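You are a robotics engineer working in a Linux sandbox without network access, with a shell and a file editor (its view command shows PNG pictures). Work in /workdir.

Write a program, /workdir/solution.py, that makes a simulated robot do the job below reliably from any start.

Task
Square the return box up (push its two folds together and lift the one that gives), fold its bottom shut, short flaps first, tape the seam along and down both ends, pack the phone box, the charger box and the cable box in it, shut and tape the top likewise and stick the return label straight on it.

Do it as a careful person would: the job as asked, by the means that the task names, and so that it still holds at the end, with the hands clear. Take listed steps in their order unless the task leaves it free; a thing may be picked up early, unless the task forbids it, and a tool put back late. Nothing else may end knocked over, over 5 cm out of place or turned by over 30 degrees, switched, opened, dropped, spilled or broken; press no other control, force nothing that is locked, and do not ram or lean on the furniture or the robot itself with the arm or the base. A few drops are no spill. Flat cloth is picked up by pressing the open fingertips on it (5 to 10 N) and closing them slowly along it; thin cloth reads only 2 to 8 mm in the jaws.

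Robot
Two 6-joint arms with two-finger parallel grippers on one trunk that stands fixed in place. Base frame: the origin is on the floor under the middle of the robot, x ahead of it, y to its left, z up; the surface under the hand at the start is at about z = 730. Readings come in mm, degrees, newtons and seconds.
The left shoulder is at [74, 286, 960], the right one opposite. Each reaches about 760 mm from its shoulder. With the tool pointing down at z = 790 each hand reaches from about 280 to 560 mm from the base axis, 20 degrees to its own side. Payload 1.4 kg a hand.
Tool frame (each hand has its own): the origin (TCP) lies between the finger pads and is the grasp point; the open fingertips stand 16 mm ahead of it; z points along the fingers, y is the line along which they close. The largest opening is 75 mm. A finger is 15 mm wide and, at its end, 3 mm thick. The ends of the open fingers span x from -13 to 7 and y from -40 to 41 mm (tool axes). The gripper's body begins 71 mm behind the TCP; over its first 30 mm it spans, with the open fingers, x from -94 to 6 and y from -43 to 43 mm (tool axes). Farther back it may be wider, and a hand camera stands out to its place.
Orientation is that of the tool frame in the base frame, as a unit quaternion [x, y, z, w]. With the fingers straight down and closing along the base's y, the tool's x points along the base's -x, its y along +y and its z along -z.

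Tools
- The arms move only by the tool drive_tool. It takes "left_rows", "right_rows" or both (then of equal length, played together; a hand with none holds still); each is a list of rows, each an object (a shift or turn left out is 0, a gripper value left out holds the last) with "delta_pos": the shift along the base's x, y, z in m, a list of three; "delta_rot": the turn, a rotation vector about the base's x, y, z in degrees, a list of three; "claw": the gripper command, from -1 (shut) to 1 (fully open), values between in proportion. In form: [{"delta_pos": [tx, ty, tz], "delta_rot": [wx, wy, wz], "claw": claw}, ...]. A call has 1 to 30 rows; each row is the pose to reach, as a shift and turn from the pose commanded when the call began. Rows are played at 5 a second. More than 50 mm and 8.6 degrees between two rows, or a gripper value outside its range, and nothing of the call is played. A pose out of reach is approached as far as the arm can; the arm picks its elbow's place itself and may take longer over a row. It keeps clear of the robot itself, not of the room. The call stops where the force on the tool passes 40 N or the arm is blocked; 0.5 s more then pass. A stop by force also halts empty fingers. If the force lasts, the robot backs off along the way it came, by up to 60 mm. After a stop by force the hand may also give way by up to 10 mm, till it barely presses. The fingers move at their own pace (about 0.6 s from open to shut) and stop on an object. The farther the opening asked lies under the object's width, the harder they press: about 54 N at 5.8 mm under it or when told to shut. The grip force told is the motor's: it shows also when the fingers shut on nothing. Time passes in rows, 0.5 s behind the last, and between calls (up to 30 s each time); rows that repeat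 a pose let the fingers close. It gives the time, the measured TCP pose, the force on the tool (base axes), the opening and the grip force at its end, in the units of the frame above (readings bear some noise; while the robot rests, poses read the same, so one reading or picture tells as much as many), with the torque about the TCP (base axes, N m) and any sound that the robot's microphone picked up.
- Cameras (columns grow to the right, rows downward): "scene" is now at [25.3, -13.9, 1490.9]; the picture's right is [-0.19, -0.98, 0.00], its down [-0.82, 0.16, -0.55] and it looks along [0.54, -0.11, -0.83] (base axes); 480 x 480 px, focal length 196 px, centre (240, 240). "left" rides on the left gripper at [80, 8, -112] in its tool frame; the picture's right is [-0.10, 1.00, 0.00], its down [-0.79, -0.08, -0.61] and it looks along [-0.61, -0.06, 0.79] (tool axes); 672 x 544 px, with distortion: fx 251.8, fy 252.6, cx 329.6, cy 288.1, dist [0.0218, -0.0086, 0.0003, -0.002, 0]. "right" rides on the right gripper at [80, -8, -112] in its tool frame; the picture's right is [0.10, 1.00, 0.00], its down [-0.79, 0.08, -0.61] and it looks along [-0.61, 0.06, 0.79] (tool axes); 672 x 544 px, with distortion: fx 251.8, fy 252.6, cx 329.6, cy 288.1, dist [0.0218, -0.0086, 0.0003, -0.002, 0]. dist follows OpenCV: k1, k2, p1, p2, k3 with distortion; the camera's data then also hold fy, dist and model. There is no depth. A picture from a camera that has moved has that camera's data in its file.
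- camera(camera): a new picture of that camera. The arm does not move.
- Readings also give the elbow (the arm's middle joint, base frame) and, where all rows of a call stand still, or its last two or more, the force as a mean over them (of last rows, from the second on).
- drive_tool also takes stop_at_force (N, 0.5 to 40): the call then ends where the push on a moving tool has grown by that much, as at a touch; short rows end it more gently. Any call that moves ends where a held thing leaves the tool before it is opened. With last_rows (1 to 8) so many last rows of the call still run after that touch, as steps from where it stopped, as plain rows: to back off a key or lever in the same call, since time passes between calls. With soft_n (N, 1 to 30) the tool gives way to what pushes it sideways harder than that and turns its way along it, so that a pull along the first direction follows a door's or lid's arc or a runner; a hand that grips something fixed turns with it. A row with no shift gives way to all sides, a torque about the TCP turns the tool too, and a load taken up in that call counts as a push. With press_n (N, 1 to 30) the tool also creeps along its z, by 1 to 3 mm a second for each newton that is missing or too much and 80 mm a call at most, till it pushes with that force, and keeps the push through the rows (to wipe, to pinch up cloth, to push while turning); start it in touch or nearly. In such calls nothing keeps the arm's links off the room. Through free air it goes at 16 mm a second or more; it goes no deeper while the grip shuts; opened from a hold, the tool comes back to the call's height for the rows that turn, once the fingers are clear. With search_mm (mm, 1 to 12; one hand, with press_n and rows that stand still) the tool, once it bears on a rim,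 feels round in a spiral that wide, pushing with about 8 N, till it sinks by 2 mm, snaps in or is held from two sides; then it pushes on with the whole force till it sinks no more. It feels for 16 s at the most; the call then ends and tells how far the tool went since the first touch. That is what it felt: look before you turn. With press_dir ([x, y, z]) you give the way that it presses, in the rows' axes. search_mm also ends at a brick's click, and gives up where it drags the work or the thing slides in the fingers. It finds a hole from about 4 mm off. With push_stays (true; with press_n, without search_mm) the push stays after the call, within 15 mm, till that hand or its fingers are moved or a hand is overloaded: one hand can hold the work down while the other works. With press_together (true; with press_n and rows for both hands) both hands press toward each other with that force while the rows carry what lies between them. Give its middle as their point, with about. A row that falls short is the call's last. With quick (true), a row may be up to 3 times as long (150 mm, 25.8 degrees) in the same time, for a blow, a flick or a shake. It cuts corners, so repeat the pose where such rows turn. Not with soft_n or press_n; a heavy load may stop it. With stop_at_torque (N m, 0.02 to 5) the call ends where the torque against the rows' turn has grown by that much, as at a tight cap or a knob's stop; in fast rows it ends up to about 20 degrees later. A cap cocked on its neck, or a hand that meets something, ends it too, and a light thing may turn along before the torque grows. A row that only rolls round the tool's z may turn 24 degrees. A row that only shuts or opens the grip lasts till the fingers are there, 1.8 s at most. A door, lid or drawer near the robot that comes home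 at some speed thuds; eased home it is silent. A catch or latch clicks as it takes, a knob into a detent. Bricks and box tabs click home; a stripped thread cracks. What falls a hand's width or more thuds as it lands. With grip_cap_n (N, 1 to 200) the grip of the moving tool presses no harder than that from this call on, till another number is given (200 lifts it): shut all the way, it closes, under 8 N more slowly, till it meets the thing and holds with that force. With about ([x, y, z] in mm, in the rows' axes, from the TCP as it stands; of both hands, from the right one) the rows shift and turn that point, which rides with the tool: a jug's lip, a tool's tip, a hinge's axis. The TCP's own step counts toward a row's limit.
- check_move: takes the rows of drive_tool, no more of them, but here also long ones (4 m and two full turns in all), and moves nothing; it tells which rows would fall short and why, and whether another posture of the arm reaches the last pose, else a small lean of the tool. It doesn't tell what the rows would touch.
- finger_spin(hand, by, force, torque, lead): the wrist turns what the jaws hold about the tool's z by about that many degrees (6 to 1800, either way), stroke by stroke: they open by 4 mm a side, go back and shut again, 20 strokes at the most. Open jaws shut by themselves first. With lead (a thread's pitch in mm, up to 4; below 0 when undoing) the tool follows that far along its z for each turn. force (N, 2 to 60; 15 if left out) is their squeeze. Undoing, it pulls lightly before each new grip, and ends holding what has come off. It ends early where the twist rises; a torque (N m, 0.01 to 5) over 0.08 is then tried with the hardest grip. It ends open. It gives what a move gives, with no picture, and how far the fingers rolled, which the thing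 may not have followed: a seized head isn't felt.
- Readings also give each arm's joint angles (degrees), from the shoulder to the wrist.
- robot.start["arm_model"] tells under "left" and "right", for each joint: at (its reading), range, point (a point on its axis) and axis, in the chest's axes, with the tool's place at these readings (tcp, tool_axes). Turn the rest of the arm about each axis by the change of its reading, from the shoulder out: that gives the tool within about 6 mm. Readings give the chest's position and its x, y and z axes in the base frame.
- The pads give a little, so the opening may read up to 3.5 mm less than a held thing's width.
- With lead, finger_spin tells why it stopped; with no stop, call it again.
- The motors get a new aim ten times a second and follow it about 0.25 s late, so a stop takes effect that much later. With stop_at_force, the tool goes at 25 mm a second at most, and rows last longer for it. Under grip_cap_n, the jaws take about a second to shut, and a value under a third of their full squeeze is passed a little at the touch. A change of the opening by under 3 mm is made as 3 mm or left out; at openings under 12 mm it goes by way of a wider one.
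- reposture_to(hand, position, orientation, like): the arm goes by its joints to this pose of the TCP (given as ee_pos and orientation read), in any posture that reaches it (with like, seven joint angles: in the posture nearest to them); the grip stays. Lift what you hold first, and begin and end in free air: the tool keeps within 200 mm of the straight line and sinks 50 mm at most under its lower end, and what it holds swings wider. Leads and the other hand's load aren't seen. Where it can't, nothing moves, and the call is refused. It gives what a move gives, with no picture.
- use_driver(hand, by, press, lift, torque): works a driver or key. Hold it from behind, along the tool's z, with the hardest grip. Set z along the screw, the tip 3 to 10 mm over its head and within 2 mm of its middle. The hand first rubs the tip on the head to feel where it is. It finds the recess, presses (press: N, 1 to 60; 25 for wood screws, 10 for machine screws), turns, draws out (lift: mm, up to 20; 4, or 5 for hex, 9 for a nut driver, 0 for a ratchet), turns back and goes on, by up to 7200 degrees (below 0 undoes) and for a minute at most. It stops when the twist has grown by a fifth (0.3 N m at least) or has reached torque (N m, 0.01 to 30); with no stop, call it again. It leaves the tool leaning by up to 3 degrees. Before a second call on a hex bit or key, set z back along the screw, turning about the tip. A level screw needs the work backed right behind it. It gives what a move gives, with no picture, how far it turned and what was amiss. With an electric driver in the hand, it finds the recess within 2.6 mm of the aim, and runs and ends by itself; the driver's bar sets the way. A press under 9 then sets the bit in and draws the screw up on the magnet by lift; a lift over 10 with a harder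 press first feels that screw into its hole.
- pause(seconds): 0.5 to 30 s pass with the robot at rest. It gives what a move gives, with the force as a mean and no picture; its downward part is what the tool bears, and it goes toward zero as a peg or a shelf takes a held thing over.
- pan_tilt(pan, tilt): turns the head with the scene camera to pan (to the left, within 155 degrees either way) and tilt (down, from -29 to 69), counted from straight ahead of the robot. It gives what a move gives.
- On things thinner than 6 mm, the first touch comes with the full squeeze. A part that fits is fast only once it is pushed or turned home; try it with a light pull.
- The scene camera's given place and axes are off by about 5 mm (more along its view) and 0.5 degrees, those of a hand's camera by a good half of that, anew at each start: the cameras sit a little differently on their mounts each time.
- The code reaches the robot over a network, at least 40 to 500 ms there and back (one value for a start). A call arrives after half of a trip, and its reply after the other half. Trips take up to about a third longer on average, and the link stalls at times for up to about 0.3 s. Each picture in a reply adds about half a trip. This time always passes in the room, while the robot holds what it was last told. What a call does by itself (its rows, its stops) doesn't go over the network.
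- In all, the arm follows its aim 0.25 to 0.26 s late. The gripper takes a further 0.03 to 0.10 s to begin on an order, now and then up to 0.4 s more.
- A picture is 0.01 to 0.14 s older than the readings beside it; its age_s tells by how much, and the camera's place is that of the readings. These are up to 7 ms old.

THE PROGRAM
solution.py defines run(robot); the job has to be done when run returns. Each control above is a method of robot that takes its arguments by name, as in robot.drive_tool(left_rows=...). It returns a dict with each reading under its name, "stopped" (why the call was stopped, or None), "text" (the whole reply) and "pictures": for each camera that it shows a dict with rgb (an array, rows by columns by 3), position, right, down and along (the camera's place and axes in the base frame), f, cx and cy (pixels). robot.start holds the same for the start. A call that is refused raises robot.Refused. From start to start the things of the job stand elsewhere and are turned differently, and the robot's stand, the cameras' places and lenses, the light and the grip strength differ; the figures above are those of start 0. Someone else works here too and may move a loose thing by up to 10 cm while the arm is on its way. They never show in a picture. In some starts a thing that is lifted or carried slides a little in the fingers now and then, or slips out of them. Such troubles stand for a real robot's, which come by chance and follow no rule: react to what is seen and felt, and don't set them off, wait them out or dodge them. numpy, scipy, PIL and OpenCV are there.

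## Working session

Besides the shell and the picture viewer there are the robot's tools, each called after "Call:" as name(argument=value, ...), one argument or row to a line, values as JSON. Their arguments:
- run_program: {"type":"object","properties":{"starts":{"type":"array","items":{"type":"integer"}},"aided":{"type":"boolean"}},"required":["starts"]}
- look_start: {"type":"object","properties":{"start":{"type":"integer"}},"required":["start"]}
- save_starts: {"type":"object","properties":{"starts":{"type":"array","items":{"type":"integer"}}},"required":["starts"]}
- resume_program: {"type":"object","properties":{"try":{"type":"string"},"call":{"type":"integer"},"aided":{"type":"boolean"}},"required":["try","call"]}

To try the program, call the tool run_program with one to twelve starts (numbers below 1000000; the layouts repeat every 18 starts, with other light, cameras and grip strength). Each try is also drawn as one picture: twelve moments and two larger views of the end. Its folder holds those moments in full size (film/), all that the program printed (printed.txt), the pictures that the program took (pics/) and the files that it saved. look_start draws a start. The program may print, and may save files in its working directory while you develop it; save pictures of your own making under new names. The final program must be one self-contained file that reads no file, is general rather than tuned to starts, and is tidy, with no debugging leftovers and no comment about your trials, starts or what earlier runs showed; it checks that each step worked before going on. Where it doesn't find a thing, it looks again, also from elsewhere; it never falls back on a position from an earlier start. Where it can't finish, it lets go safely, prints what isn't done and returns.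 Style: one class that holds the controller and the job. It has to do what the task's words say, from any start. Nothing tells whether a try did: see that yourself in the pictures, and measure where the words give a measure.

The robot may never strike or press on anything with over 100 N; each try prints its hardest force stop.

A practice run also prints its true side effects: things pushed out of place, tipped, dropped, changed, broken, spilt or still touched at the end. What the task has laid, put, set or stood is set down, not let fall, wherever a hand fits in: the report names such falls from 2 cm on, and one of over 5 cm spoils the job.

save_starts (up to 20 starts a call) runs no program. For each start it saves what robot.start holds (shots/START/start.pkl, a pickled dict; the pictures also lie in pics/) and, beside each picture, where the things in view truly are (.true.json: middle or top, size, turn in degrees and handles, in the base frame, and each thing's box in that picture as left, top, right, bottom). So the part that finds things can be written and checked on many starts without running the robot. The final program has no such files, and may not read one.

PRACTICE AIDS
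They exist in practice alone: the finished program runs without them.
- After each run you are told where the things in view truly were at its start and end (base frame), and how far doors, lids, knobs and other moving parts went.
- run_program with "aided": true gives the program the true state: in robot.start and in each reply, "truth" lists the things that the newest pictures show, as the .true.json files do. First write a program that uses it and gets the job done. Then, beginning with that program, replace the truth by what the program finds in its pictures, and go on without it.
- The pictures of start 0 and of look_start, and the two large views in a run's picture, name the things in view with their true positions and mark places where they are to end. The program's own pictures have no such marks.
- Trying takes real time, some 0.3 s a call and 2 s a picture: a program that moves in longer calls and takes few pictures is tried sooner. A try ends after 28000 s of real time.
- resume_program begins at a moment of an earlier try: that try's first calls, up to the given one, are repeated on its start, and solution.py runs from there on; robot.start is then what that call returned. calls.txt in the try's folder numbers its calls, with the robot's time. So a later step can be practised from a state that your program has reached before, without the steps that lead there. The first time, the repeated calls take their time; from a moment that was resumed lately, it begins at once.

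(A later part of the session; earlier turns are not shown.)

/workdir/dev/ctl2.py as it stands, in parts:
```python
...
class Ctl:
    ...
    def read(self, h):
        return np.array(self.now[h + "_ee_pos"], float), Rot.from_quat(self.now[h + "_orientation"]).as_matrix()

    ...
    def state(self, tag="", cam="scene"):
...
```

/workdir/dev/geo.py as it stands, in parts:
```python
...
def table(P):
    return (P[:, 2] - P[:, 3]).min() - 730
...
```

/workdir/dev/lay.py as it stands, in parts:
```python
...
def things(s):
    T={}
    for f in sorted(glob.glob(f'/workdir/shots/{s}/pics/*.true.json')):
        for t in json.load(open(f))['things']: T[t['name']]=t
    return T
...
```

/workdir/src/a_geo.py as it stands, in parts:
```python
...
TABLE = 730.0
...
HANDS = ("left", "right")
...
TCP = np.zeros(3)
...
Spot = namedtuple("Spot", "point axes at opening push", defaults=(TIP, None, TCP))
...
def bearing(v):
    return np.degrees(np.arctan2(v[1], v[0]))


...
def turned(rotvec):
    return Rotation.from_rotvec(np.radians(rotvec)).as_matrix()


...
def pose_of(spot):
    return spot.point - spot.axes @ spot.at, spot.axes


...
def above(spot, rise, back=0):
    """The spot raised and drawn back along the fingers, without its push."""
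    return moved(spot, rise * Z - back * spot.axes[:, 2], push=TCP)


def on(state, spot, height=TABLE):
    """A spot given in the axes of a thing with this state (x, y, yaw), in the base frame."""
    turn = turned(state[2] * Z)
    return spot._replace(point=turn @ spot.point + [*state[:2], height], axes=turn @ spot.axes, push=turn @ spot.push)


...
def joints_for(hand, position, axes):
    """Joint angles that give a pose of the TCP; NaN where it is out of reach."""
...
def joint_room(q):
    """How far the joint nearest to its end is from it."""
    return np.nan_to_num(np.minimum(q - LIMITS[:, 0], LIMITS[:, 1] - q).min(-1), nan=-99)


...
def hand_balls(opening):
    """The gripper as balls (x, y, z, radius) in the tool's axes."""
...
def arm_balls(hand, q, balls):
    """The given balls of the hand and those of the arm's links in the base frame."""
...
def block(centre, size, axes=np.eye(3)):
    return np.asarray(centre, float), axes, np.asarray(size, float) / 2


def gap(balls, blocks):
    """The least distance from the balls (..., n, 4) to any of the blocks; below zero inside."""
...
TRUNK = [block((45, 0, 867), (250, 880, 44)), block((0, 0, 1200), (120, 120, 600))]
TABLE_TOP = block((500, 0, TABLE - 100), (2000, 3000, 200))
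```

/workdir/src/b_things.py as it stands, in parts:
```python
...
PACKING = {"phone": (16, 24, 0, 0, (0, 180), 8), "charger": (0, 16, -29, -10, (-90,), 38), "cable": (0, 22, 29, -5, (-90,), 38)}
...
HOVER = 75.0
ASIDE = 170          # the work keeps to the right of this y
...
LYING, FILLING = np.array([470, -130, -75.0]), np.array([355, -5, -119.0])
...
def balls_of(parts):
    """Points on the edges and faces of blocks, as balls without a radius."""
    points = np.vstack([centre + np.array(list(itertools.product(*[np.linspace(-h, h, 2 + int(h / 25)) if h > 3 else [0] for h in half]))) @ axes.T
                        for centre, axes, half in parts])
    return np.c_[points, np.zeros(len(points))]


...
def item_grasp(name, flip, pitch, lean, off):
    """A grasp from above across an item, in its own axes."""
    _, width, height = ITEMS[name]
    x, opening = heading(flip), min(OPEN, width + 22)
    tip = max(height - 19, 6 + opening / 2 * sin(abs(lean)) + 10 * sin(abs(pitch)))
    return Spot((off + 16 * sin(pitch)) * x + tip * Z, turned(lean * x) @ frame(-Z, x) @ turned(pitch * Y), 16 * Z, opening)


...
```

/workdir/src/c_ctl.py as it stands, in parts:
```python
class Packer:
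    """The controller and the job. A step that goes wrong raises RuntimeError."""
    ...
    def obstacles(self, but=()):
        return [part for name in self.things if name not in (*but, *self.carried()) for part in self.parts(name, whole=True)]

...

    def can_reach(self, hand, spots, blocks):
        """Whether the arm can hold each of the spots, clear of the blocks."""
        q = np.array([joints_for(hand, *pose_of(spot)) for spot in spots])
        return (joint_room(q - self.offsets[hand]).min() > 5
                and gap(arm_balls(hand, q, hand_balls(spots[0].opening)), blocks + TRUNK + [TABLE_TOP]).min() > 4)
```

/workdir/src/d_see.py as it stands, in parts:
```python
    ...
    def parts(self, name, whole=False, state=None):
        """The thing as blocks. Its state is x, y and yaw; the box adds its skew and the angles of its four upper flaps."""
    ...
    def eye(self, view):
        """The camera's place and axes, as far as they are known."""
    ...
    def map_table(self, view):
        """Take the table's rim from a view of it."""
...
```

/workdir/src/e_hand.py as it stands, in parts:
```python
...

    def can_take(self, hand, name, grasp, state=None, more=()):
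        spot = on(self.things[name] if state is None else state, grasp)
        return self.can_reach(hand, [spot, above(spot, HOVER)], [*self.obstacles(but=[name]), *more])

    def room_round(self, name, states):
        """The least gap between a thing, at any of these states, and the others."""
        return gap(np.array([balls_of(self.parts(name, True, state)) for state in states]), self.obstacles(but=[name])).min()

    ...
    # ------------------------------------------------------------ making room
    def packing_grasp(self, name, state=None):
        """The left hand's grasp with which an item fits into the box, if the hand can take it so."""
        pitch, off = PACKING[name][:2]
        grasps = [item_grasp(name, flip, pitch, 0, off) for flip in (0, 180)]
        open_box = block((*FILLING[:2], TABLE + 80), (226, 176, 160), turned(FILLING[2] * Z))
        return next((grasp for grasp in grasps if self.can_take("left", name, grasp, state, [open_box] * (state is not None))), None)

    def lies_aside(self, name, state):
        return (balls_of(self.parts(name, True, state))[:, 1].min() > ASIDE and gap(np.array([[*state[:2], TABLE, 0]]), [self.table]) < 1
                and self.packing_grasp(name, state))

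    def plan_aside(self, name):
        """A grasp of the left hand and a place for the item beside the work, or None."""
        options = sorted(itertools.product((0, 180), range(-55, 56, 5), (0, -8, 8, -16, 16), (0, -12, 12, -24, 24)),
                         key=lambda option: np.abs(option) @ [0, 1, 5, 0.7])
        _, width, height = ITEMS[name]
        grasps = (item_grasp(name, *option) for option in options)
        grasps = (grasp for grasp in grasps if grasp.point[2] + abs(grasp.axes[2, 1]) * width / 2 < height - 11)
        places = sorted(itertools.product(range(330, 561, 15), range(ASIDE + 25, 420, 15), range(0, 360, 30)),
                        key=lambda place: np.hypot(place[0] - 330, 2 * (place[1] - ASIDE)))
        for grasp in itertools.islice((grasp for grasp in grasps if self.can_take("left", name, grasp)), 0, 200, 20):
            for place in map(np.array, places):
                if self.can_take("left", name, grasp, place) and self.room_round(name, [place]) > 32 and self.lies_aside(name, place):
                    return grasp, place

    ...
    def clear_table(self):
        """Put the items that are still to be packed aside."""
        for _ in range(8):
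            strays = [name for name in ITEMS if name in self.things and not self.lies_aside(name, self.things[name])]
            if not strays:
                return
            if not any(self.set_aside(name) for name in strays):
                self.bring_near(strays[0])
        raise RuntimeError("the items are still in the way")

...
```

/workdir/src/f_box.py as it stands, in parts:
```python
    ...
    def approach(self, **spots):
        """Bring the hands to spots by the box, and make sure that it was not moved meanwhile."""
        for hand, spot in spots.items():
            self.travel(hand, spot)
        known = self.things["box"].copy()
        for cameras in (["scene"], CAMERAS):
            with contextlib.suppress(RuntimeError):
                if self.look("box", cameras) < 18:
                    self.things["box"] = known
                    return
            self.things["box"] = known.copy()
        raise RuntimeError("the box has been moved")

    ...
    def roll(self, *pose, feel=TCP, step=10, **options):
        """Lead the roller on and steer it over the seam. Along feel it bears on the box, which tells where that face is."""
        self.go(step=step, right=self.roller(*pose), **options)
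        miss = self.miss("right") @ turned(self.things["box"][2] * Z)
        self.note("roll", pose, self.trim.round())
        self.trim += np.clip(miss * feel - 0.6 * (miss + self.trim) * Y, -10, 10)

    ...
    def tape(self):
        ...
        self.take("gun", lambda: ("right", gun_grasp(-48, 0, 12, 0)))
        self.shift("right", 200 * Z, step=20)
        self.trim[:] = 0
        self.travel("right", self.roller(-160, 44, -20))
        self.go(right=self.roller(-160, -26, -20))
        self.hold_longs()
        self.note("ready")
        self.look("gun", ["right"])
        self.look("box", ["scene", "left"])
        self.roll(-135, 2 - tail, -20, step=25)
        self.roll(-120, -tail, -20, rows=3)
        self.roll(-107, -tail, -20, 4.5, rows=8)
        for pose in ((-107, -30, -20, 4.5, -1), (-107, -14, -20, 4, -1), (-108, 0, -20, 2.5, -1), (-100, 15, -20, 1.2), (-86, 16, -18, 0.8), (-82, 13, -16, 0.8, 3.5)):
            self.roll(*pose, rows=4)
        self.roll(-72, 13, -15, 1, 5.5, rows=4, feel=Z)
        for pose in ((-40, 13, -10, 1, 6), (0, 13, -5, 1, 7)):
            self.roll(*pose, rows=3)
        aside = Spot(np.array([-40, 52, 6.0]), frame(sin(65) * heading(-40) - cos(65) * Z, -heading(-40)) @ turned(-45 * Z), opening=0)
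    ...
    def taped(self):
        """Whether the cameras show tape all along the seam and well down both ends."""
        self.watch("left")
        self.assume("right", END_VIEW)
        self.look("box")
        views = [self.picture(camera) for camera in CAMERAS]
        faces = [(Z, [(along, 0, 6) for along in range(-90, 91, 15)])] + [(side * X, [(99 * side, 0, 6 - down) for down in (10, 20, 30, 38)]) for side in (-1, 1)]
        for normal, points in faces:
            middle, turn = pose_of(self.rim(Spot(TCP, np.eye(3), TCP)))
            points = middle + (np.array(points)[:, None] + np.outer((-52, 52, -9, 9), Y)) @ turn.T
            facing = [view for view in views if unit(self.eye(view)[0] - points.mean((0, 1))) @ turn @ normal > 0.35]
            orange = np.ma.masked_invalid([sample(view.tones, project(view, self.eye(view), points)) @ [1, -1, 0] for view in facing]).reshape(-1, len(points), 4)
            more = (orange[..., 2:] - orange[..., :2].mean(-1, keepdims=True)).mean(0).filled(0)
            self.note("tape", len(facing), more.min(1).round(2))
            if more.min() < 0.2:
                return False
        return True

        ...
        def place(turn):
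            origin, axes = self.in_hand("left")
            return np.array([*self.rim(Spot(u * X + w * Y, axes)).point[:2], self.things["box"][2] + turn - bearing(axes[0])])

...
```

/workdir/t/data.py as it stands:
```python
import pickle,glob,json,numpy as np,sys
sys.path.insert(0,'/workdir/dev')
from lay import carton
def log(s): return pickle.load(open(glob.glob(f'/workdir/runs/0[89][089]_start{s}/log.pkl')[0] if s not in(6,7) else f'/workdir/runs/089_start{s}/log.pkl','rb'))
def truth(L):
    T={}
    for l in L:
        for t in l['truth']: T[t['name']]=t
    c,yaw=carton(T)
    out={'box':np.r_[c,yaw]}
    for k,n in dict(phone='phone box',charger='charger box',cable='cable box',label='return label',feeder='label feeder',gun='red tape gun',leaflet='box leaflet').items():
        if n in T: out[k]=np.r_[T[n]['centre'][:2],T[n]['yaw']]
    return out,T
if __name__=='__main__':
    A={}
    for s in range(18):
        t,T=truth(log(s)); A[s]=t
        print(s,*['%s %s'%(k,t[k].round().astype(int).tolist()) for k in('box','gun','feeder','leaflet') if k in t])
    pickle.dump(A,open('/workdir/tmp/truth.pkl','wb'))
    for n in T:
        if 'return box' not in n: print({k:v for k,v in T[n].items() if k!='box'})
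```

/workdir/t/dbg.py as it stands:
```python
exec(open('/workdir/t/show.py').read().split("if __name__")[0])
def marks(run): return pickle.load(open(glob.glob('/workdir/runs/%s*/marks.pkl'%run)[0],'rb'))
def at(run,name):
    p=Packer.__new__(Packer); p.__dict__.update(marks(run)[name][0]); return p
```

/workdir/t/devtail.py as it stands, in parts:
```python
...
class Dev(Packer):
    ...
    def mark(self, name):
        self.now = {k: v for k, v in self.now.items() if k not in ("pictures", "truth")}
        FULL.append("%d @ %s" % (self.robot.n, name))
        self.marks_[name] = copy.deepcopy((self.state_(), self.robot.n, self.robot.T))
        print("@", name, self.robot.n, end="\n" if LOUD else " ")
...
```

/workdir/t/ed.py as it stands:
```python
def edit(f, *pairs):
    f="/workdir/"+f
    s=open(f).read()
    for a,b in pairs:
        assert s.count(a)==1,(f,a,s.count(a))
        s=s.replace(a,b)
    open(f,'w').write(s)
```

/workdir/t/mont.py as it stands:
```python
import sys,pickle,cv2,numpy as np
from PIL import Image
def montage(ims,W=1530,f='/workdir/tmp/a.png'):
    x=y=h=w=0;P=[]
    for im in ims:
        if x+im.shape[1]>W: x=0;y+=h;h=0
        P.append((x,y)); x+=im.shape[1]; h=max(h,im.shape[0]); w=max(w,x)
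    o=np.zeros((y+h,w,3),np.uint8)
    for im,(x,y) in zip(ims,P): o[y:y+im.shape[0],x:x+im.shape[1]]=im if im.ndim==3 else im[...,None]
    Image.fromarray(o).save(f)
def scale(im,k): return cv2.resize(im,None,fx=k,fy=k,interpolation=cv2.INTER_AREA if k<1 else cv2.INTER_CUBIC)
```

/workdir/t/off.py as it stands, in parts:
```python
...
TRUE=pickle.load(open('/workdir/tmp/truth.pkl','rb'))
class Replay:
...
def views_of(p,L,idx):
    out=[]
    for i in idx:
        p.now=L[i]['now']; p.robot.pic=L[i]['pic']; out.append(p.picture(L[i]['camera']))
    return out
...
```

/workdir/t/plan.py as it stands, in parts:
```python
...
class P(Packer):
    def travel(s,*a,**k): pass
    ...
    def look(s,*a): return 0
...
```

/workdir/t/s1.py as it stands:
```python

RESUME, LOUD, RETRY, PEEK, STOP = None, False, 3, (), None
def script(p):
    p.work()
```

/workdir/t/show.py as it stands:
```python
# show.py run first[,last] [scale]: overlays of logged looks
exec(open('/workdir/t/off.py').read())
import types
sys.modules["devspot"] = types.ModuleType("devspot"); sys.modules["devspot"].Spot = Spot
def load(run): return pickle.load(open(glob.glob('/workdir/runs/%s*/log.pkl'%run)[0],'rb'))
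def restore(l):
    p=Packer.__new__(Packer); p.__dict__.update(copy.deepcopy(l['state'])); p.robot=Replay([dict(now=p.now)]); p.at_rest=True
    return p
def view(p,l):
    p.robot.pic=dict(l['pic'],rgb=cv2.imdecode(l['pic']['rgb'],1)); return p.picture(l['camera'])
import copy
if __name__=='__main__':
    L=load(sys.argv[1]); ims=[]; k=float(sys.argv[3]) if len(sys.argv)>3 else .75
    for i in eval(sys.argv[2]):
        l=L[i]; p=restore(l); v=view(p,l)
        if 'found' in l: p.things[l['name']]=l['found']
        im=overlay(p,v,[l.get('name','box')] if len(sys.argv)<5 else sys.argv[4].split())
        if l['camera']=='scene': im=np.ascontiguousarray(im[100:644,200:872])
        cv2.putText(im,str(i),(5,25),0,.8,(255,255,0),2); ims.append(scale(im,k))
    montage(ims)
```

```bash
cd /workdir; cat > t/e1.py <<'EOF'
from ed import edit
edit('src/f_box.py',
('''        """Bring the hands to spots by the box, and make sure that it was not moved meanwhile."""
        for hand, spot in spots.items():
            self.travel(hand, spot)
        known =''','''        """Bring the hands to spots by the box."""
        for hand, spot in spots.items():
            self.travel(hand, spot)
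        self.confirm_box()

    def confirm_box(self):
        """Make sure that the box is still where it was last seen."""
        known ='''),
('''        self.look("box", ["scene", "left"])
        self.roll(-135''','''        self.confirm_box()
        self.roll(-135'''),
('for down in (10, 20, 30, 38)]','for down in (10, 18, 26, 34)]'),
('if more.min() < 0.2:','if more.min() < 0.13:'))
edit('src/e_hand.py',
('''                if self.can_take("left", name, grasp, place) and self.room_round(name, [place]) > 32 and self.lies_aside(name, place):
''','''                if (self.can_take("left", name, grasp, place) and self.room_round(name, [place]) > 32
                        and all(self.lies_aside(name, place + sign * error) for error in np.diag([6, 6, 4]) for sign in (1, -1))):
'''))
edit('t/devtail.py',('FULL.append("%d @ %s" % (self.robot.n, name))','FULL.append("%d @ %s t%.0f %s" % (self.robot.n, name, self.now["time"], os.popen("date +%T").read().strip()))'))
EOF
cd t && python3 -c "
import os; os.chdir('/workdir'); import sys; sys.path.insert(0,'t'); exec(open('t/e1.py').read())" ; cd ..; time python3 t/plan.py 'range(18)' 2>&1 | cut -c1-200
```

```text
Traceback (most recent call last):
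  File "/workdir/t/plan.py", line 1, in <module>
    exec(open('off.py').read())
         ~~~~^^^^^^^^^^
FileNotFoundError: [Errno 2] No such file or directory: 'off.py'
real	0m0.036s
user	0m0.029s
sys	0m0.010s
```

```bash
cd /workdir; python3 - <<'EOF'
import re
T={int(l.split()[0]):float(l.split()[1]) for l in open('runs/107_start4/calls.txt') if l[0].isdigit()}
ms=[(int(l.split()[0]),l.split()[2]) for l in open('runs/107_start4/full.txt') if ' @ ' in l]
for (a,n),(b,_) in zip(ms,ms[1:]+[(666,'')]): print(n,b-a,round(T[b]-T.get(a,0)))
EOF
```

```text
survey0 53 96
square_up0 110 180
stand_up0 18 36
crease0 70 150
seal0 66 111
lay_down0 18 40
stand_up1 18 34
phone0 17 28
charger0 19 33
charger1 45 68
cable0 17 27
crease1 86 182
seal1 66 107
peel_label0 18 26
lay_label0 13 24
press_label0 16 40
put_gun_back0 16 26
```

```bash
cd /workdir/t; cat plan.py; time python3 plan.py 'range(18)' 2>&1 | cut -c1-220
```

```text
exec(open('off.py').read())
TRUE[10]['gun']=np.array([556,-660,-3.])
class P(Packer):
    def travel(s,*a,**k): pass
    def go(s,*a,**k): pass
    def park(s,*a): pass
    def look(s,*a): return 0
    def miss(s,h): return TCP
    def grip(s,h,o,force=0): return GRIPS[s.cur][0]
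    def shift(s,*a,**k): pass
    def take(s,name,choose):
        s.cur=name; h,g=Packer.take(s,name,choose);  return h,g
    def lower(s,h,st,*a):  print(s.cur[:2],*np.int32(st),end='; '); Packer.lower(s,h,st,*a)
    def plan_slide(s,n,g,t,turn):
        touches,way=Packer.plan_slide(s,n,g,t,turn); print('slide',n,len(way),way[-1].round().astype(int),'room %.0f'%s.room_round(n,[np.r_[w,s.things[n][3:]] for w in way[1:]]),*['%s%.0f'%(h[0],np.degrees(np.arccos(-t.axes[2,2]))) for h,t in touches.items()],end=' '); return touches,way
for s in eval(sys.argv[1]):
    L=log(s); p=P(Replay(L)); p.at_rest=True; p.aim={h:Spot(TCP,np.eye(3)) for h in HANDS}; v,=views_of(p,L,[0]); p.map_table(v); put(p,TRUE[s]); t=time.time(); print(s,end=' ')
    try:
        p.clear_table(); p.slide('box',SQUARING,11,(15,6))
        if len(sys.argv)>2: home=p.things['gun'].copy(); p.move_gun(GUN_STAND.copy(),(20,8)); p.move_gun(home,(25,12))
    except RuntimeError as e: print('ERR',e,end='')
    print(' t%.0f'%(time.time()-t))
0 ph 360 210 180; ch 510 210 0; ERR the items are still in the way t94
1 ph 360 210 180; ch 330 300 180; slide box 17 [ 425 -140  -86] room 57 l15 r0  t3
2 ch 330 300 60; slide box 17 [ 425 -140 -125] room 102 r8 slide box 17 [ 425 -140  -86] room 78 l15 r8  t3
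3 ph 360 210 0; ch 510 210 180; ca 345 300 0; slide box 17 [ 425 -140 -119] room 30 r8 slide box 17 [ 425 -140  -86] room 65 l15 r8  t5
4 ph 330 240 180; ch 465 225 270; ca 330 330 0; slide box 17 [ 425 -140  -86] room 28 l8 r8  t5
5 ph 360 210 180; ch 510 210 0; slide cable 17 [491   1 -82] room 27 r22 ERR the items are still in the way t78
6 ph 360 210 0; ch 510 210 180; ca 330 300 0; slide box 17 [ 425 -140  -94] room 48 r8 slide box 17 [ 425 -140  -86] room 78 l8 r8  t5
7 ph 360 210 180; ch 510 210 0; ca 330 300 0; slide box 17 [ 425 -140 -106] room 30 r8 slide box 17 [ 425 -140  -86] room 33 l8 r8  t5
8 ph 360 210 180; ch 510 210 180; ca 330 300 180; slide box 17 [ 425 -140 -109] room 22 r8 slide box 17 [ 425 -140  -86] room 27 l8 r8  t5
9 ph 360 210 0; ch 495 240 270; ca 345 300 0; slide box 17 [ 425 -140  -95] room 85 r8 slide box 17 [ 425 -140  -86] room 72 l8 r8  t5
10 ph 360 210 0; ch 510 210 180; ERR no hand can slide the cable t7
11 ph 360 210 0; ch 510 210 180; ca 330 300 0; slide box 17 [ 425 -140  -98] room 71 r8 slide box 17 [ 425 -140  -86] room 88 l8 r8  t5
12 ph 360 210 180; ch 510 210 180; ca 330 300 180; slide box 17 [ 425 -140 -103] room 17 r8 slide box 17 [ 425 -140  -86] room 37 l8 r8  t5
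13 ph 360 210 180; ch 510 210 180; ca 330 300 180; slide box 17 [ 425 -140 -116] room 35 r8 slide box 17 [ 425 -140  -86] room 39 l15 r8  t5
14 ph 360 210 180; ch 510 210 0; ca 330 300 180; slide box 17 [ 425 -140  -77] room 28 r8 slide box 17 [ 425 -140  -86] room 56 l8 r8  t5
15 ph 360 210 180; ch 510 210 180; slide cable 17 [482  -5 -99] room 47 r15 ERR the items are still in the way t68
16 ph 360 210 180; ch 510 210 180; ca 330 300 0; slide box 17 [ 425 -140  -86] room 35 l22 r8  t4
17 ph 330 240 150; ch 480 210 0; ca 540 285 330; slide box 17 [ 425 -140 -138] room 23 r8 slide box 17 [ 425 -140  -88] room 24 l15 r8  t6
real	5m15.091s
user	5m12.718s
sys	0m0.428s
```

```bash
cd /workdir/t; cat > reg.py <<'EOF'
exec(open('dbg.py').read())
p=at('107_start5','square_up1')
print(p.things, p.offsets)
open_box = block((*FILLING[:2], TABLE + 80), (226, 176, 160), turned(FILLING[2] * Z))
def score(name,st):
    pitch, off = PACKING[name][:2]; best=(-99,-99)
    for flip in (0,180):
        g=item_grasp(name, flip, pitch, 0, off); s=on(np.array(st,float),g); sp=[s,above(s,HOVER)]
        q=np.array([joints_for('left',*pose_of(x)) for x in sp])
        r=joint_room(q).min(); gp=gap(arm_balls('left',q,hand_balls(g.opening)),[open_box]+TRUNK).min() if r>-50 else -99
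        best=max(best,(r,gp),key=lambda v:min(v[0]-5,(v[1]-4)/2))
    return best
print(score('phone',(329,209,0)),score('phone',(330,210,0)))
for name in ('phone','cable'):
  for yaw in (0,30,60,90,120,150):
    print(name,yaw)
    for y in range(200,420,30): print(y,' '.join('%3d/%-3d'%tuple(np.clip(score(name,(x,y,yaw)),-9,99)) for x in range(300,601,30)))
EOF
python3 reg.py
```

```text
{'leaflet': array([ 810.75, -369.69,  -89.11]), 'box': array([ 524.56, -320.67,  -71.4 ,    2.  ,   -0.  ,    0.  ,    0.  ,    0.  ]), 'gun': array([ 542.38, -650.26,   27.69]), 'label': array([658.21, -37.77, -89.55]), 'charger': array([422.32, -63.49, -59.57]), 'cable': array([578.06, -52.3 , -80.99]), 'phone': array([331.48, 211.35,  -0.48])} {'left': array([-0.08, -0.4 , -0.38,  0.31,  2.3 ,  0.03]), 'right': array([ 0.49,  0.11, -1.41, -0.82, -0.75, -1.53])}
(np.float64(29.285823617919405), np.float64(3.0204092676353658)) (np.float64(29.18955057261104), np.float64(4.2127321386834105))
phone 0
200  32/-1   28/-4   25/0    20/15   15/30    9/44    0/41   -9/39   -9/54   -9/57   -9/-9 
230  32/24   29/24   25/27   21/41   16/55   10/50    1/43   -9/-9   -9/-9   -9/-9   -9/-9 
260  32/35   29/54   26/55   22/59   17/56   10/51    2/44   -9/-9   -9/-9   -9/-9   -9/-9 
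290  32/35   29/65   26/63   22/60   17/56   11/51    2/44   -9/-9   -9/-9   -9/-9   -9/-9 
320  32/35   29/65   26/63   22/60   17/56   11/51    2/44   -9/-9   -9/-9   -9/-9   -9/-9 
350  32/35   29/65   26/63   21/59   16/55   10/50    2/44   -9/-9   -9/-9   -9/-9   -9/-9 
380  32/35   29/65   25/62   21/59   16/55    9/50    0/42   -9/-9   -9/-9   -9/-9   -9/-9 
410  32/35   28/64   24/61   20/58   15/54    8/48   -1/41   -9/63   -9/60   -9/57   -9/52 
phone 30
200  37/5    34/5    30/18   26/6    21/14   16/28    8/43   -6/36   -9/47   -9/54   -9/48 
230  36/28   33/31   30/45   26/36   21/40   16/53    8/47   -4/38   -9/59   -9/55   -9/50 
260  36/45   33/59   29/64   26/61   21/57   15/53    8/47   -4/38   -9/60   -9/56   -9/51 
290  35/45   32/67   29/64   25/61   20/57   15/53    7/47   -5/37   -9/60   -9/57   -9/52 
320  34/45   31/66   28/64   24/60   19/57   14/52    6/46   -8/36   -9/61   -9/57   -9/52 
350  33/45   30/66   27/63   23/60   18/56   12/51    4/45   -9/64   -9/61   -9/57   -9/52 
380  32/45   29/65   25/62   21/59   16/55   10/50    2/43   -9/64   -9/60   -9/57   -9/52 
410  30/45   27/64   24/61   19/58   14/54    8/48   -1/41   -9/63   -9/60   -9/56   -9/51 
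phone 60
200  42/16   43/13   40/-9   36/-9   32/3    28/18   22/32   18/42   16/52   15/46    1/37 
230  42/46   42/28   39/10   35/15   32/29   27/44   21/53   14/47   13/54   12/48   11/40 
260  42/62   40/50   37/39   34/42   30/56   26/58   20/53   13/47    9/55    8/50    7/43 
290  41/62   39/69   36/66   33/64   29/61   24/57   19/52   11/46    5/56    5/51    4/45 
320  39/62   37/68   34/66   31/63   27/60   23/56   17/52    9/45    1/57    1/52    1/46 
350  37/62   35/67   32/65   29/62   25/59   20/55   15/50    6/44   -2/57   -2/52   -2/46 
380  35/62   33/66   30/64   27/61   23/58   18/54   12/49    2/41   -6/57   -5/52   -5/46 
410  33/62   31/65   28/63   24/60   20/56   15/52    8/46   -4/37   -9/57   -9/52   -9/46 
phone 90
200  19/3    20/-9   20/-9   21/-1   22/12   22/27   22/41   23/55   23/50   17/43   -9/-9 
230  26/17   26/0    26/10   26/24   27/39   27/53   27/59   27/55   25/50   16/43   -9/-9 
260  32/39   33/29   32/36   32/50   31/65   34/57   31/59   30/55   24/50   14/42   -9/-9 
290  34/60   39/59   38/63   37/67   36/65   36/62   33/59   28/54   22/49   12/41   -9/-9 
320  33/60   44/71   44/69   42/67   39/64   34/62   34/59   29/55   23/49   13/42   -9/-9 
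350  40/60   44/70   42/68   39/66   37/63   33/60   30/59   29/55   24/50   15/43   -9/-9 
380  42/60   41/69   39/67   37/65   34/62   30/59   26/55   25/55   26/50   16/43   -9/-9 
410  40/60   38/68   37/66   34/63   31/61   27/57   23/53   21/55   22/50   17/43   -9/-9 
phone 120
200  34/-9   31/-9   29/-9   25/-9   21/-5   16/9     9/23   -1/38   -8/57   -8/52   -8/46 
230  36/4    34/-2   31/-8   28/6    24/21   19/35   13/49    4/42   -4/57   -4/52   -4/46 
260  38/33   36/24   33/18   30/32   26/47   21/56   15/51    7/44    0/57   -1/52   -1/46 
290  39/59   37/50   35/46   32/58   28/60   23/57   18/52   10/46    2/56    2/52    2/45 
320  41/62   39/69   36/67   33/64   29/61   25/57   19/53   12/47    6/56    6/51    5/44 
350  42/62   41/69   38/67   35/64   31/61   26/58   21/53   13/47   10/55    9/49    9/42 
380  42/62   42/69   39/67   36/64   32/61   27/58   22/53   15/57   14/53   13/48   12/39 
410  42/62   43/69   40/67   37/64   33/61   28/58   22/53   19/56   17/51   16/45   -9/-9 
phone 150
200  31/-9   28/-9   24/-2   20/12   15/26    9/41    0/42   -9/63   -9/60   -9/56   -9/52 
230  32/-5   29/9    26/23   22/38   17/53   11/51    3/44   -9/64   -9/61   -9/57   -9/52 
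260  33/21   30/35   27/50   23/60   18/56   13/52    5/45   -9/64   -9/61   -9/57   -9/52 
290  34/45   31/61   28/64   24/61   20/57   14/52    7/46   -7/37   -9/61   -9/57   -9/52 
320  35/45   32/67   29/64   25/61   20/57   15/53    8/47   -4/38   -9/60   -9/56   -9/52 
350  36/45   33/67   30/64   26/61   21/57   16/53    8/47   -4/38   -9/60   -9/56   -9/51 
380  37/45   34/67   30/64   26/61   21/57   16/53    8/47   -4/37   -9/59   -9/55   -9/50 
410  37/46   34/66   30/64   26/60   21/57   16/52    8/46   -8/36   -9/57   -9/53   -9/48 
cable 0
200  42/0    46/1    43/0    41/11   37/26   33/41   28/54   22/51   12/44   -9/-9   -9/-9 
230  39/2    46/28   44/27   41/38   38/52   34/61   29/57   23/52   14/45   -9/-9   -9/-9 
260  38/1    46/32   45/57   42/64   39/65   35/61   30/58   24/53   15/46   -9/-9   -9/-9 
290  37/2    45/31   45/61   42/68   39/65   35/62   30/58   24/53   16/46   -9/-9   -9/-9 
320  37/2    45/31   45/61   42/68   39/65   35/62   30/58   24/53   16/46   -9/-9   -9/-9 
350  38/2    46/32   44/62   42/67   38/65   34/61   30/57   24/52   15/46   -9/-9   -9/-9 
380  40/2    46/32   44/61   41/67   38/64   34/61   29/57   23/52   13/45   -9/-9   -9/-9 
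410  43/1    46/32   43/62   40/66   37/63   33/60   28/56   21/51   11/43   -9/47   -9/-9 
cable 30
200  40/7    46/-3   44/10   41/14   38/-9   34/0    29/14   23/28   14/43   -9/46   -9/-9 
230  38/16   46/23   45/36   42/32   39/19   35/25   30/40   24/53   16/46   -9/48   -9/-9 
260  37/16   44/46   45/63   42/57   39/49   35/53   30/58   25/53   17/47   -9/49   -9/39 
290  36/16   44/46   45/70   42/68   39/65   35/62   31/58   25/53   17/47   -9/49   -9/40 
320  37/16   44/46   45/70   42/68   39/65   35/62   30/58   25/53   17/47   -9/49   -9/40 
350  38/16   46/46   45/70   42/67   39/65   35/61   30/58   24/53   16/46   -9/49   -9/40 
380  40/16   46/46   44/69   41/67   38/64   34/61   29/57   23/52   14/45   -9/48   -9/-9 
410  43/16   45/46   43/68   40/66   37/63   33/60   28/56   21/51   11/43   -9/47   -9/-9 
cable 60
200  38/10   41/14   20/-4   18/10   16/25   15/39   14/54   13/56   17/28   11/43   -9/-9 
230  36/37   43/28   15/22   13/36   12/51   11/64   32/25   26/39   19/49    8/45   -9/-9 
260  35/55   42/43   46/19    8/63   40/22   36/36   32/51   26/55   19/49    6/40   -9/-9 
290  34/55   42/61   46/45   43/39   40/48   36/63   32/59   27/55   19/49    6/40   -9/-9 
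320  35/55   43/72   45/71   43/68   40/66   36/63   32/59   26/55   19/49    4/40   -9/-9 
350  37/55   44/72   45/70   42/68   39/65   36/62   31/59   26/54   18/48   -5/47   -9/-9 
380  39/55   46/72   44/70   42/67   39/65   35/62   30/58   24/53   16/47   -8/46   -9/-9 
410  42/55   46/71   44/69   41/66   37/64   34/61   29/57   23/52   14/45   -9/45   -9/-9 
cable 90
200  39/-4   46/-1   45/-4   42/0    39/3    35/18   31/32   25/47   18/46   10/42   -9/-9 
230  36/22   43/21   45/22   43/23   40/29   36/44   32/58   27/55   22/51   12/43   -9/-9 
260  34/52   40/51   39/51   38/53   37/56   37/64   33/60   28/56   22/51   13/44   -9/-9 
290  32/64   34/73   34/71   33/69   33/67   32/64   32/61   29/57   22/51   13/44   -9/-9 
320  33/62   36/55   35/60   35/69   34/67   34/64   33/60   28/56   22/51   13/44   -9/-9 
350  34/63   42/73   41/71   40/69   39/66   37/63   33/60   28/56   22/51   12/44   -9/-9 
380  37/63   44/72   45/70   43/68   40/66   36/63   32/59   26/55   21/51   11/43   -9/-9 
410  40/64   46/71   44/69   42/67   39/65   35/62   30/58   25/54   17/48    9/42   -9/-9 
cable 120
200  41/2    46/-9   44/-9   41/-9   38/4    34/19   29/33   23/48   15/46   -9/45   -9/-9 
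230  38/25   46/10   45/1    42/16   39/30   35/45   30/58   25/53   17/47   -7/47   -9/-9 
260  36/52   44/37   45/29   43/42   40/57   36/62   31/59   26/54   18/48   -1/38   -9/-9 
290  35/55   42/63   46/59   43/68   40/66   36/63   32/59   26/55   19/49    5/40   -9/-9 
320  34/55   42/73   46/71   43/68   40/66   36/63   32/59   27/55   19/49    6/40   -9/-9 
350  35/55   42/72   46/71   43/68   40/66   36/63   32/59   26/55   19/49    5/46   -9/-9 
380  36/58   44/72   45/70   43/68   39/65   36/62   31/59   26/54   18/48    9/45   -9/-9 
410  38/58   40/72   41/70   42/68   39/65   35/62   30/58   25/53   17/47   10/42   -9/-9 
cable 150
200  42/-9   46/-9   43/1    41/16   37/30   33/45   28/56   22/51   12/44   -9/47   -9/-9 
230  40/3    46/13   44/27   41/42   38/56   34/61   29/57   23/52   15/45   -9/48   -9/38 
260  38/16   45/39   45/53   42/68   39/65   35/62   30/58   24/53   16/47   -9/49   -9/40 
290  37/16   44/46   45/70   42/68   39/65   35/62   31/58   25/53   17/47   -9/49   -9/40 
320  36/16   44/46   45/70   42/68   39/65   35/62   31/58   25/53   17/47   -9/49   -9/40 
350  37/16   45/46   45/70   42/68   39/65   35/62   30/58   25/53   16/47   -9/48   -9/38 
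380  39/16   46/46   44/70   42/67   38/65   34/61   30/57   24/53   15/46   -9/47   -9/-9 
410  41/23   46/50   44/69   41/67   38/64   34/61   29/57   22/52   13/45   -9/45   -9/-9 
```

```bash
cd /workdir; cat > t/e1.py <<'EOF'
from ed import edit
edit('src/e_hand.py',
('''    def packing_grasp(self, name, state=None):
        """The left hand's grasp with which an item fits into the box, if the hand can take it so."""
''','''    def packing_grasp(self, name, place=None):
        """The left hand's grasp with which an item fits into the box, if the hand can take it so where it lies, or with ease at a place."""
'''),
('''        return next((grasp for grasp in grasps if self.can_take("left", name, grasp, state, [open_box] * (state is not None))), None)

    def lies_aside(self, name, state):
        return (balls_of(self.parts(name, True, state))[:, 1].min() > ASIDE and gap(np.array([[*state[:2], TABLE, 0]]), [self.table]) < 1
                and self.packing_grasp(name, state))
''','''        more, margin = ([], 3) if place is None else ([open_box], 5)
        return next((grasp for grasp in grasps if self.can_take("left", name, grasp, place, more, margin)), None)

    def lies_aside(self, name, place=None):
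        """Whether an item is out of the way and can be packed from where it lies, or from a place."""
        return balls_of(self.parts(name, True, place))[:, 1].min() > ASIDE - 10 * (place is None) and self.packing_grasp(name, place)
'''),
('''                if (self.can_take("left", name, grasp, place) and self.room_round(name, [place]) > 32
                        and all(self.lies_aside(name, place + sign * error) for error in np.diag([6, 6, 4]) for sign in (1, -1))):
''','''                if self.can_take("left", name, grasp, place) and self.room_round(name, [place]) > 32 and self.lies_aside(name, place):
'''),
('''                        key=lambda place: np.hypot(place[0] - 330, 2 * (place[1] - ASIDE)))
''','''                        key=lambda place: np.hypot(place[0] - 330, 2 * (place[1] - ASIDE)))
        places = [np.array(place) for place in places if gap(np.array([[*place[:2], TABLE, 0]]), [self.table]) < 1]
'''),
('for place in map(np.array, places):','for place in places:'),
('not self.lies_aside(name, self.things[name])]','not self.lies_aside(name)]'),
('''grasp, state=None, more=()):''','''grasp, state=None, more=(), margin=5):'''),
('''[*self.obstacles(but=[name]), *more])''','''[*self.obstacles(but=[name]), *more], margin)'''))
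edit('src/c_ctl.py',
('''    def can_reach(self, hand, spots, blocks):
        """Whether the arm can hold each of the spots, clear of the blocks."""''','''    def can_reach(self, hand, spots, blocks, margin=5):
        """Whether the arm can hold each of the spots, clear of its joints' ends and of the blocks."""'''),
('.min() > 5\n','.min() > margin\n'),
('[TABLE_TOP]).min() > 4)','[TABLE_TOP]).min() > margin - 1)'))
EOF
PYTHONPATH=t python3 t/e1.py; cd t; time python3 plan.py 'range(18)' 2>&1 | cut -c1-220
```

```text
0 ph 330 210 180; ch 465 210 90; ca 555 225 90; slide box 17 [ 425 -140  -90] room 49 r8  t4
1 ph 330 210 180; ch 330 300 180; slide box 17 [ 425 -140  -86] room 57 l15 r0  t3
2 ch 330 300 60; slide box 17 [ 425 -140 -125] room 102 r8 slide box 17 [ 425 -140  -86] room 78 l15 r8  t4
3 ph 330 210 0; ch 465 210 90; ca 555 225 270; slide box 17 [ 425 -140 -119] room 30 r8 slide box 17 [ 425 -140  -86] room 65 l15 r8  t4
4 ph 330 240 180; ch 465 210 270; ca 525 285 300; slide box 17 [ 425 -140  -86] room 28 l8 r8  t5
5 ph 330 210 180; ch 465 210 90; slide cable 17 [491   1 -82] room 27 r22 ca 555 225 90; slide box 17 [ 425 -140  -72] room 30 r8 slide box 17 [ 425 -140  -86] room 83 l8 r8  t5
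6 ph 330 210 0; ch 465 210 90; ca 555 225 90; slide box 17 [ 425 -140  -94] room 48 r8 slide box 17 [ 425 -140  -86] room 78 l8 r8  t4
7 ph 330 210 180; ch 465 210 90; ca 555 225 90; slide box 17 [ 425 -140 -106] room 30 r8 slide box 17 [ 425 -140  -86] room 33 l8 r8  t5
8 ph 330 210 180; ch 465 210 90; ca 555 225 90; slide box 17 [ 425 -140 -109] room 22 r8 slide box 17 [ 425 -140  -86] room 27 l8 r8  t5
9 ph 330 210 0; ch 465 210 270; ca 345 300 0; slide box 17 [ 425 -140  -95] room 85 r8 slide box 17 [ 425 -140  -86] room 72 l8 r8  t4
10 ph 330 210 0; ch 465 210 90; ca 555 225 90; slide box 9 [ 387 -237 -122] room 33 r8 slide box 17 [ 425 -140  -86] room 27 l22 r8  t4
11 ph 330 210 0; ch 465 210 90; ca 555 225 90; slide box 17 [ 425 -140  -98] room 71 r8 slide box 17 [ 425 -140  -86] room 88 l8 r8  t4
12 ph 330 210 180; ch 465 210 90; ca 555 225 90; slide box 17 [ 425 -140 -103] room 17 r8 slide box 17 [ 425 -140  -86] room 37 l8 r8  t4
13 ph 330 210 180; ch 465 210 90; ca 555 225 90; slide box 17 [ 425 -140 -116] room 35 r8 slide box 17 [ 425 -140  -86] room 39 l15 r8  t4
14 ph 330 210 180; ch 465 210 90; ca 555 225 90; slide box 17 [ 425 -140  -77] room 28 r8 slide box 17 [ 425 -140  -86] room 56 l8 r8  t5
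15 ph 330 210 180; ch 465 210 90; ca 555 225 270; slide box 9 [ 438 -209 -172] room 50 r8 slide box 9 [ 401 -174 -172] room 38 r8 slide box 17 [ 425 -140 -122] room 22 l15 r8 slide box 17 [ 425 -140  -86] room 26 l15 r8 
16 ph 330 210 180; ch 480 210 180; ca 330 300 0; slide box 17 [ 425 -140  -86] room 35 l22 r8  t4
17 ph 330 240 90; ch 420 210 90; ca 525 195 0; slide box 17 [ 425 -140 -138] room 23 r8 slide box 17 [ 425 -140  -88] room 24 l15 r8  t4
real	1m21.057s
user	1m20.370s
sys	0m0.242s
```

```bash
cd /workdir/t; cat > rim.py <<'EOF'
exec(open('off.py').read())
for s in range(18):
    L=log(s); p=Packer(Replay(L)); p.at_rest=True; p.aim={h:Spot(TCP,np.eye(3)) for h in HANDS}; v,=views_of(p,L,[0]); p.map_table(v)
    ys=np.arange(0,600,2.)
    print(s,[ys[gap(np.array([[[x,y,TABLE,0]] for y in ys]),[p.table])<1].max(initial=0) for x in (330,450,555)], p.table[2][:2]*2, round(bearing(p.table[1][:,0]),1), TRUE[s]['label'].round())
EOF
python3 rim.py
```

```text
0 [np.float64(298.0), np.float64(298.0), np.float64(298.0)] [1164.  724.] 90.0 [695. -27. -95.]
1 [np.float64(350.0), np.float64(350.0), np.float64(350.0)] [1160.  680.] 90.0 [622.  25. -89.]
2 [np.float64(402.0), np.float64(402.0), np.float64(402.0)] [1164.52  740.66] 89.7 [682.  88. -92.]
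3 [np.float64(306.0), np.float64(306.0), np.float64(306.0)] [1160.  740.] 90.0 [701. -34. -94.]
4 [np.float64(458.0), np.float64(460.0), np.float64(460.0)] [ 707.64 1183.76] 0.5 [632. 188. -57.]
5 [np.float64(258.0), np.float64(258.0), np.float64(258.0)] [1180.  696.] 90.0 [655. -45. -90.]
6 [np.float64(354.0), np.float64(354.0), np.float64(352.0)] [1187.28  708.57] 89.6 [661.  28. -90.]
7 [np.float64(350.0), np.float64(350.0), np.float64(350.0)] [1160.  688.] 90.0 [647.  22. -92.]
8 [np.float64(310.0), np.float64(310.0), np.float64(310.0)] [1191.07  712.84] 89.7 [ 650.   -8. -107.]
9 [np.float64(400.0), np.float64(400.0), np.float64(400.0)] [ 755.88 1183.33] 0.3 [ 598.  151. -103.]
10 [np.float64(258.0), np.float64(258.0), np.float64(258.0)] [1160.  732.] 90.0 [ 626.  -78. -107.]
11 [np.float64(362.0), np.float64(362.0), np.float64(362.0)] [ 708. 1184.] 0.0 [681.   8. -88.]
12 [np.float64(306.0), np.float64(306.0), np.float64(306.0)] [1172.  692.] 90.0 [642.  12. -65.]
13 [np.float64(350.0), np.float64(350.0), np.float64(350.0)] [1188.  700.] 90.0 [676.  16. -96.]
14 [np.float64(306.0), np.float64(306.0), np.float64(306.0)] [1172.  744.] 90.0 [625. -10. -90.]
15 [np.float64(298.0), np.float64(298.0), np.float64(298.0)] [1160.  684.] 90.0 [607.  43. -82.]
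16 [np.float64(386.0), np.float64(388.0), np.float64(388.0)] [ 692.4  1168.09] 0.5 [649.  60. -87.]
17 [np.float64(298.0), np.float64(298.0), np.float64(298.0)] [ 704. 1188.] 0.0 [660. -27. -92.]
```

```bash
cd /workdir; sed -i 's/None, False, 3, (), None/None, False, 4, (), None/' t/s1.py; ./mk && python3 -c "import solution" && ./mk s1
```

```text
1715 solution.py
1886 solution.py
```

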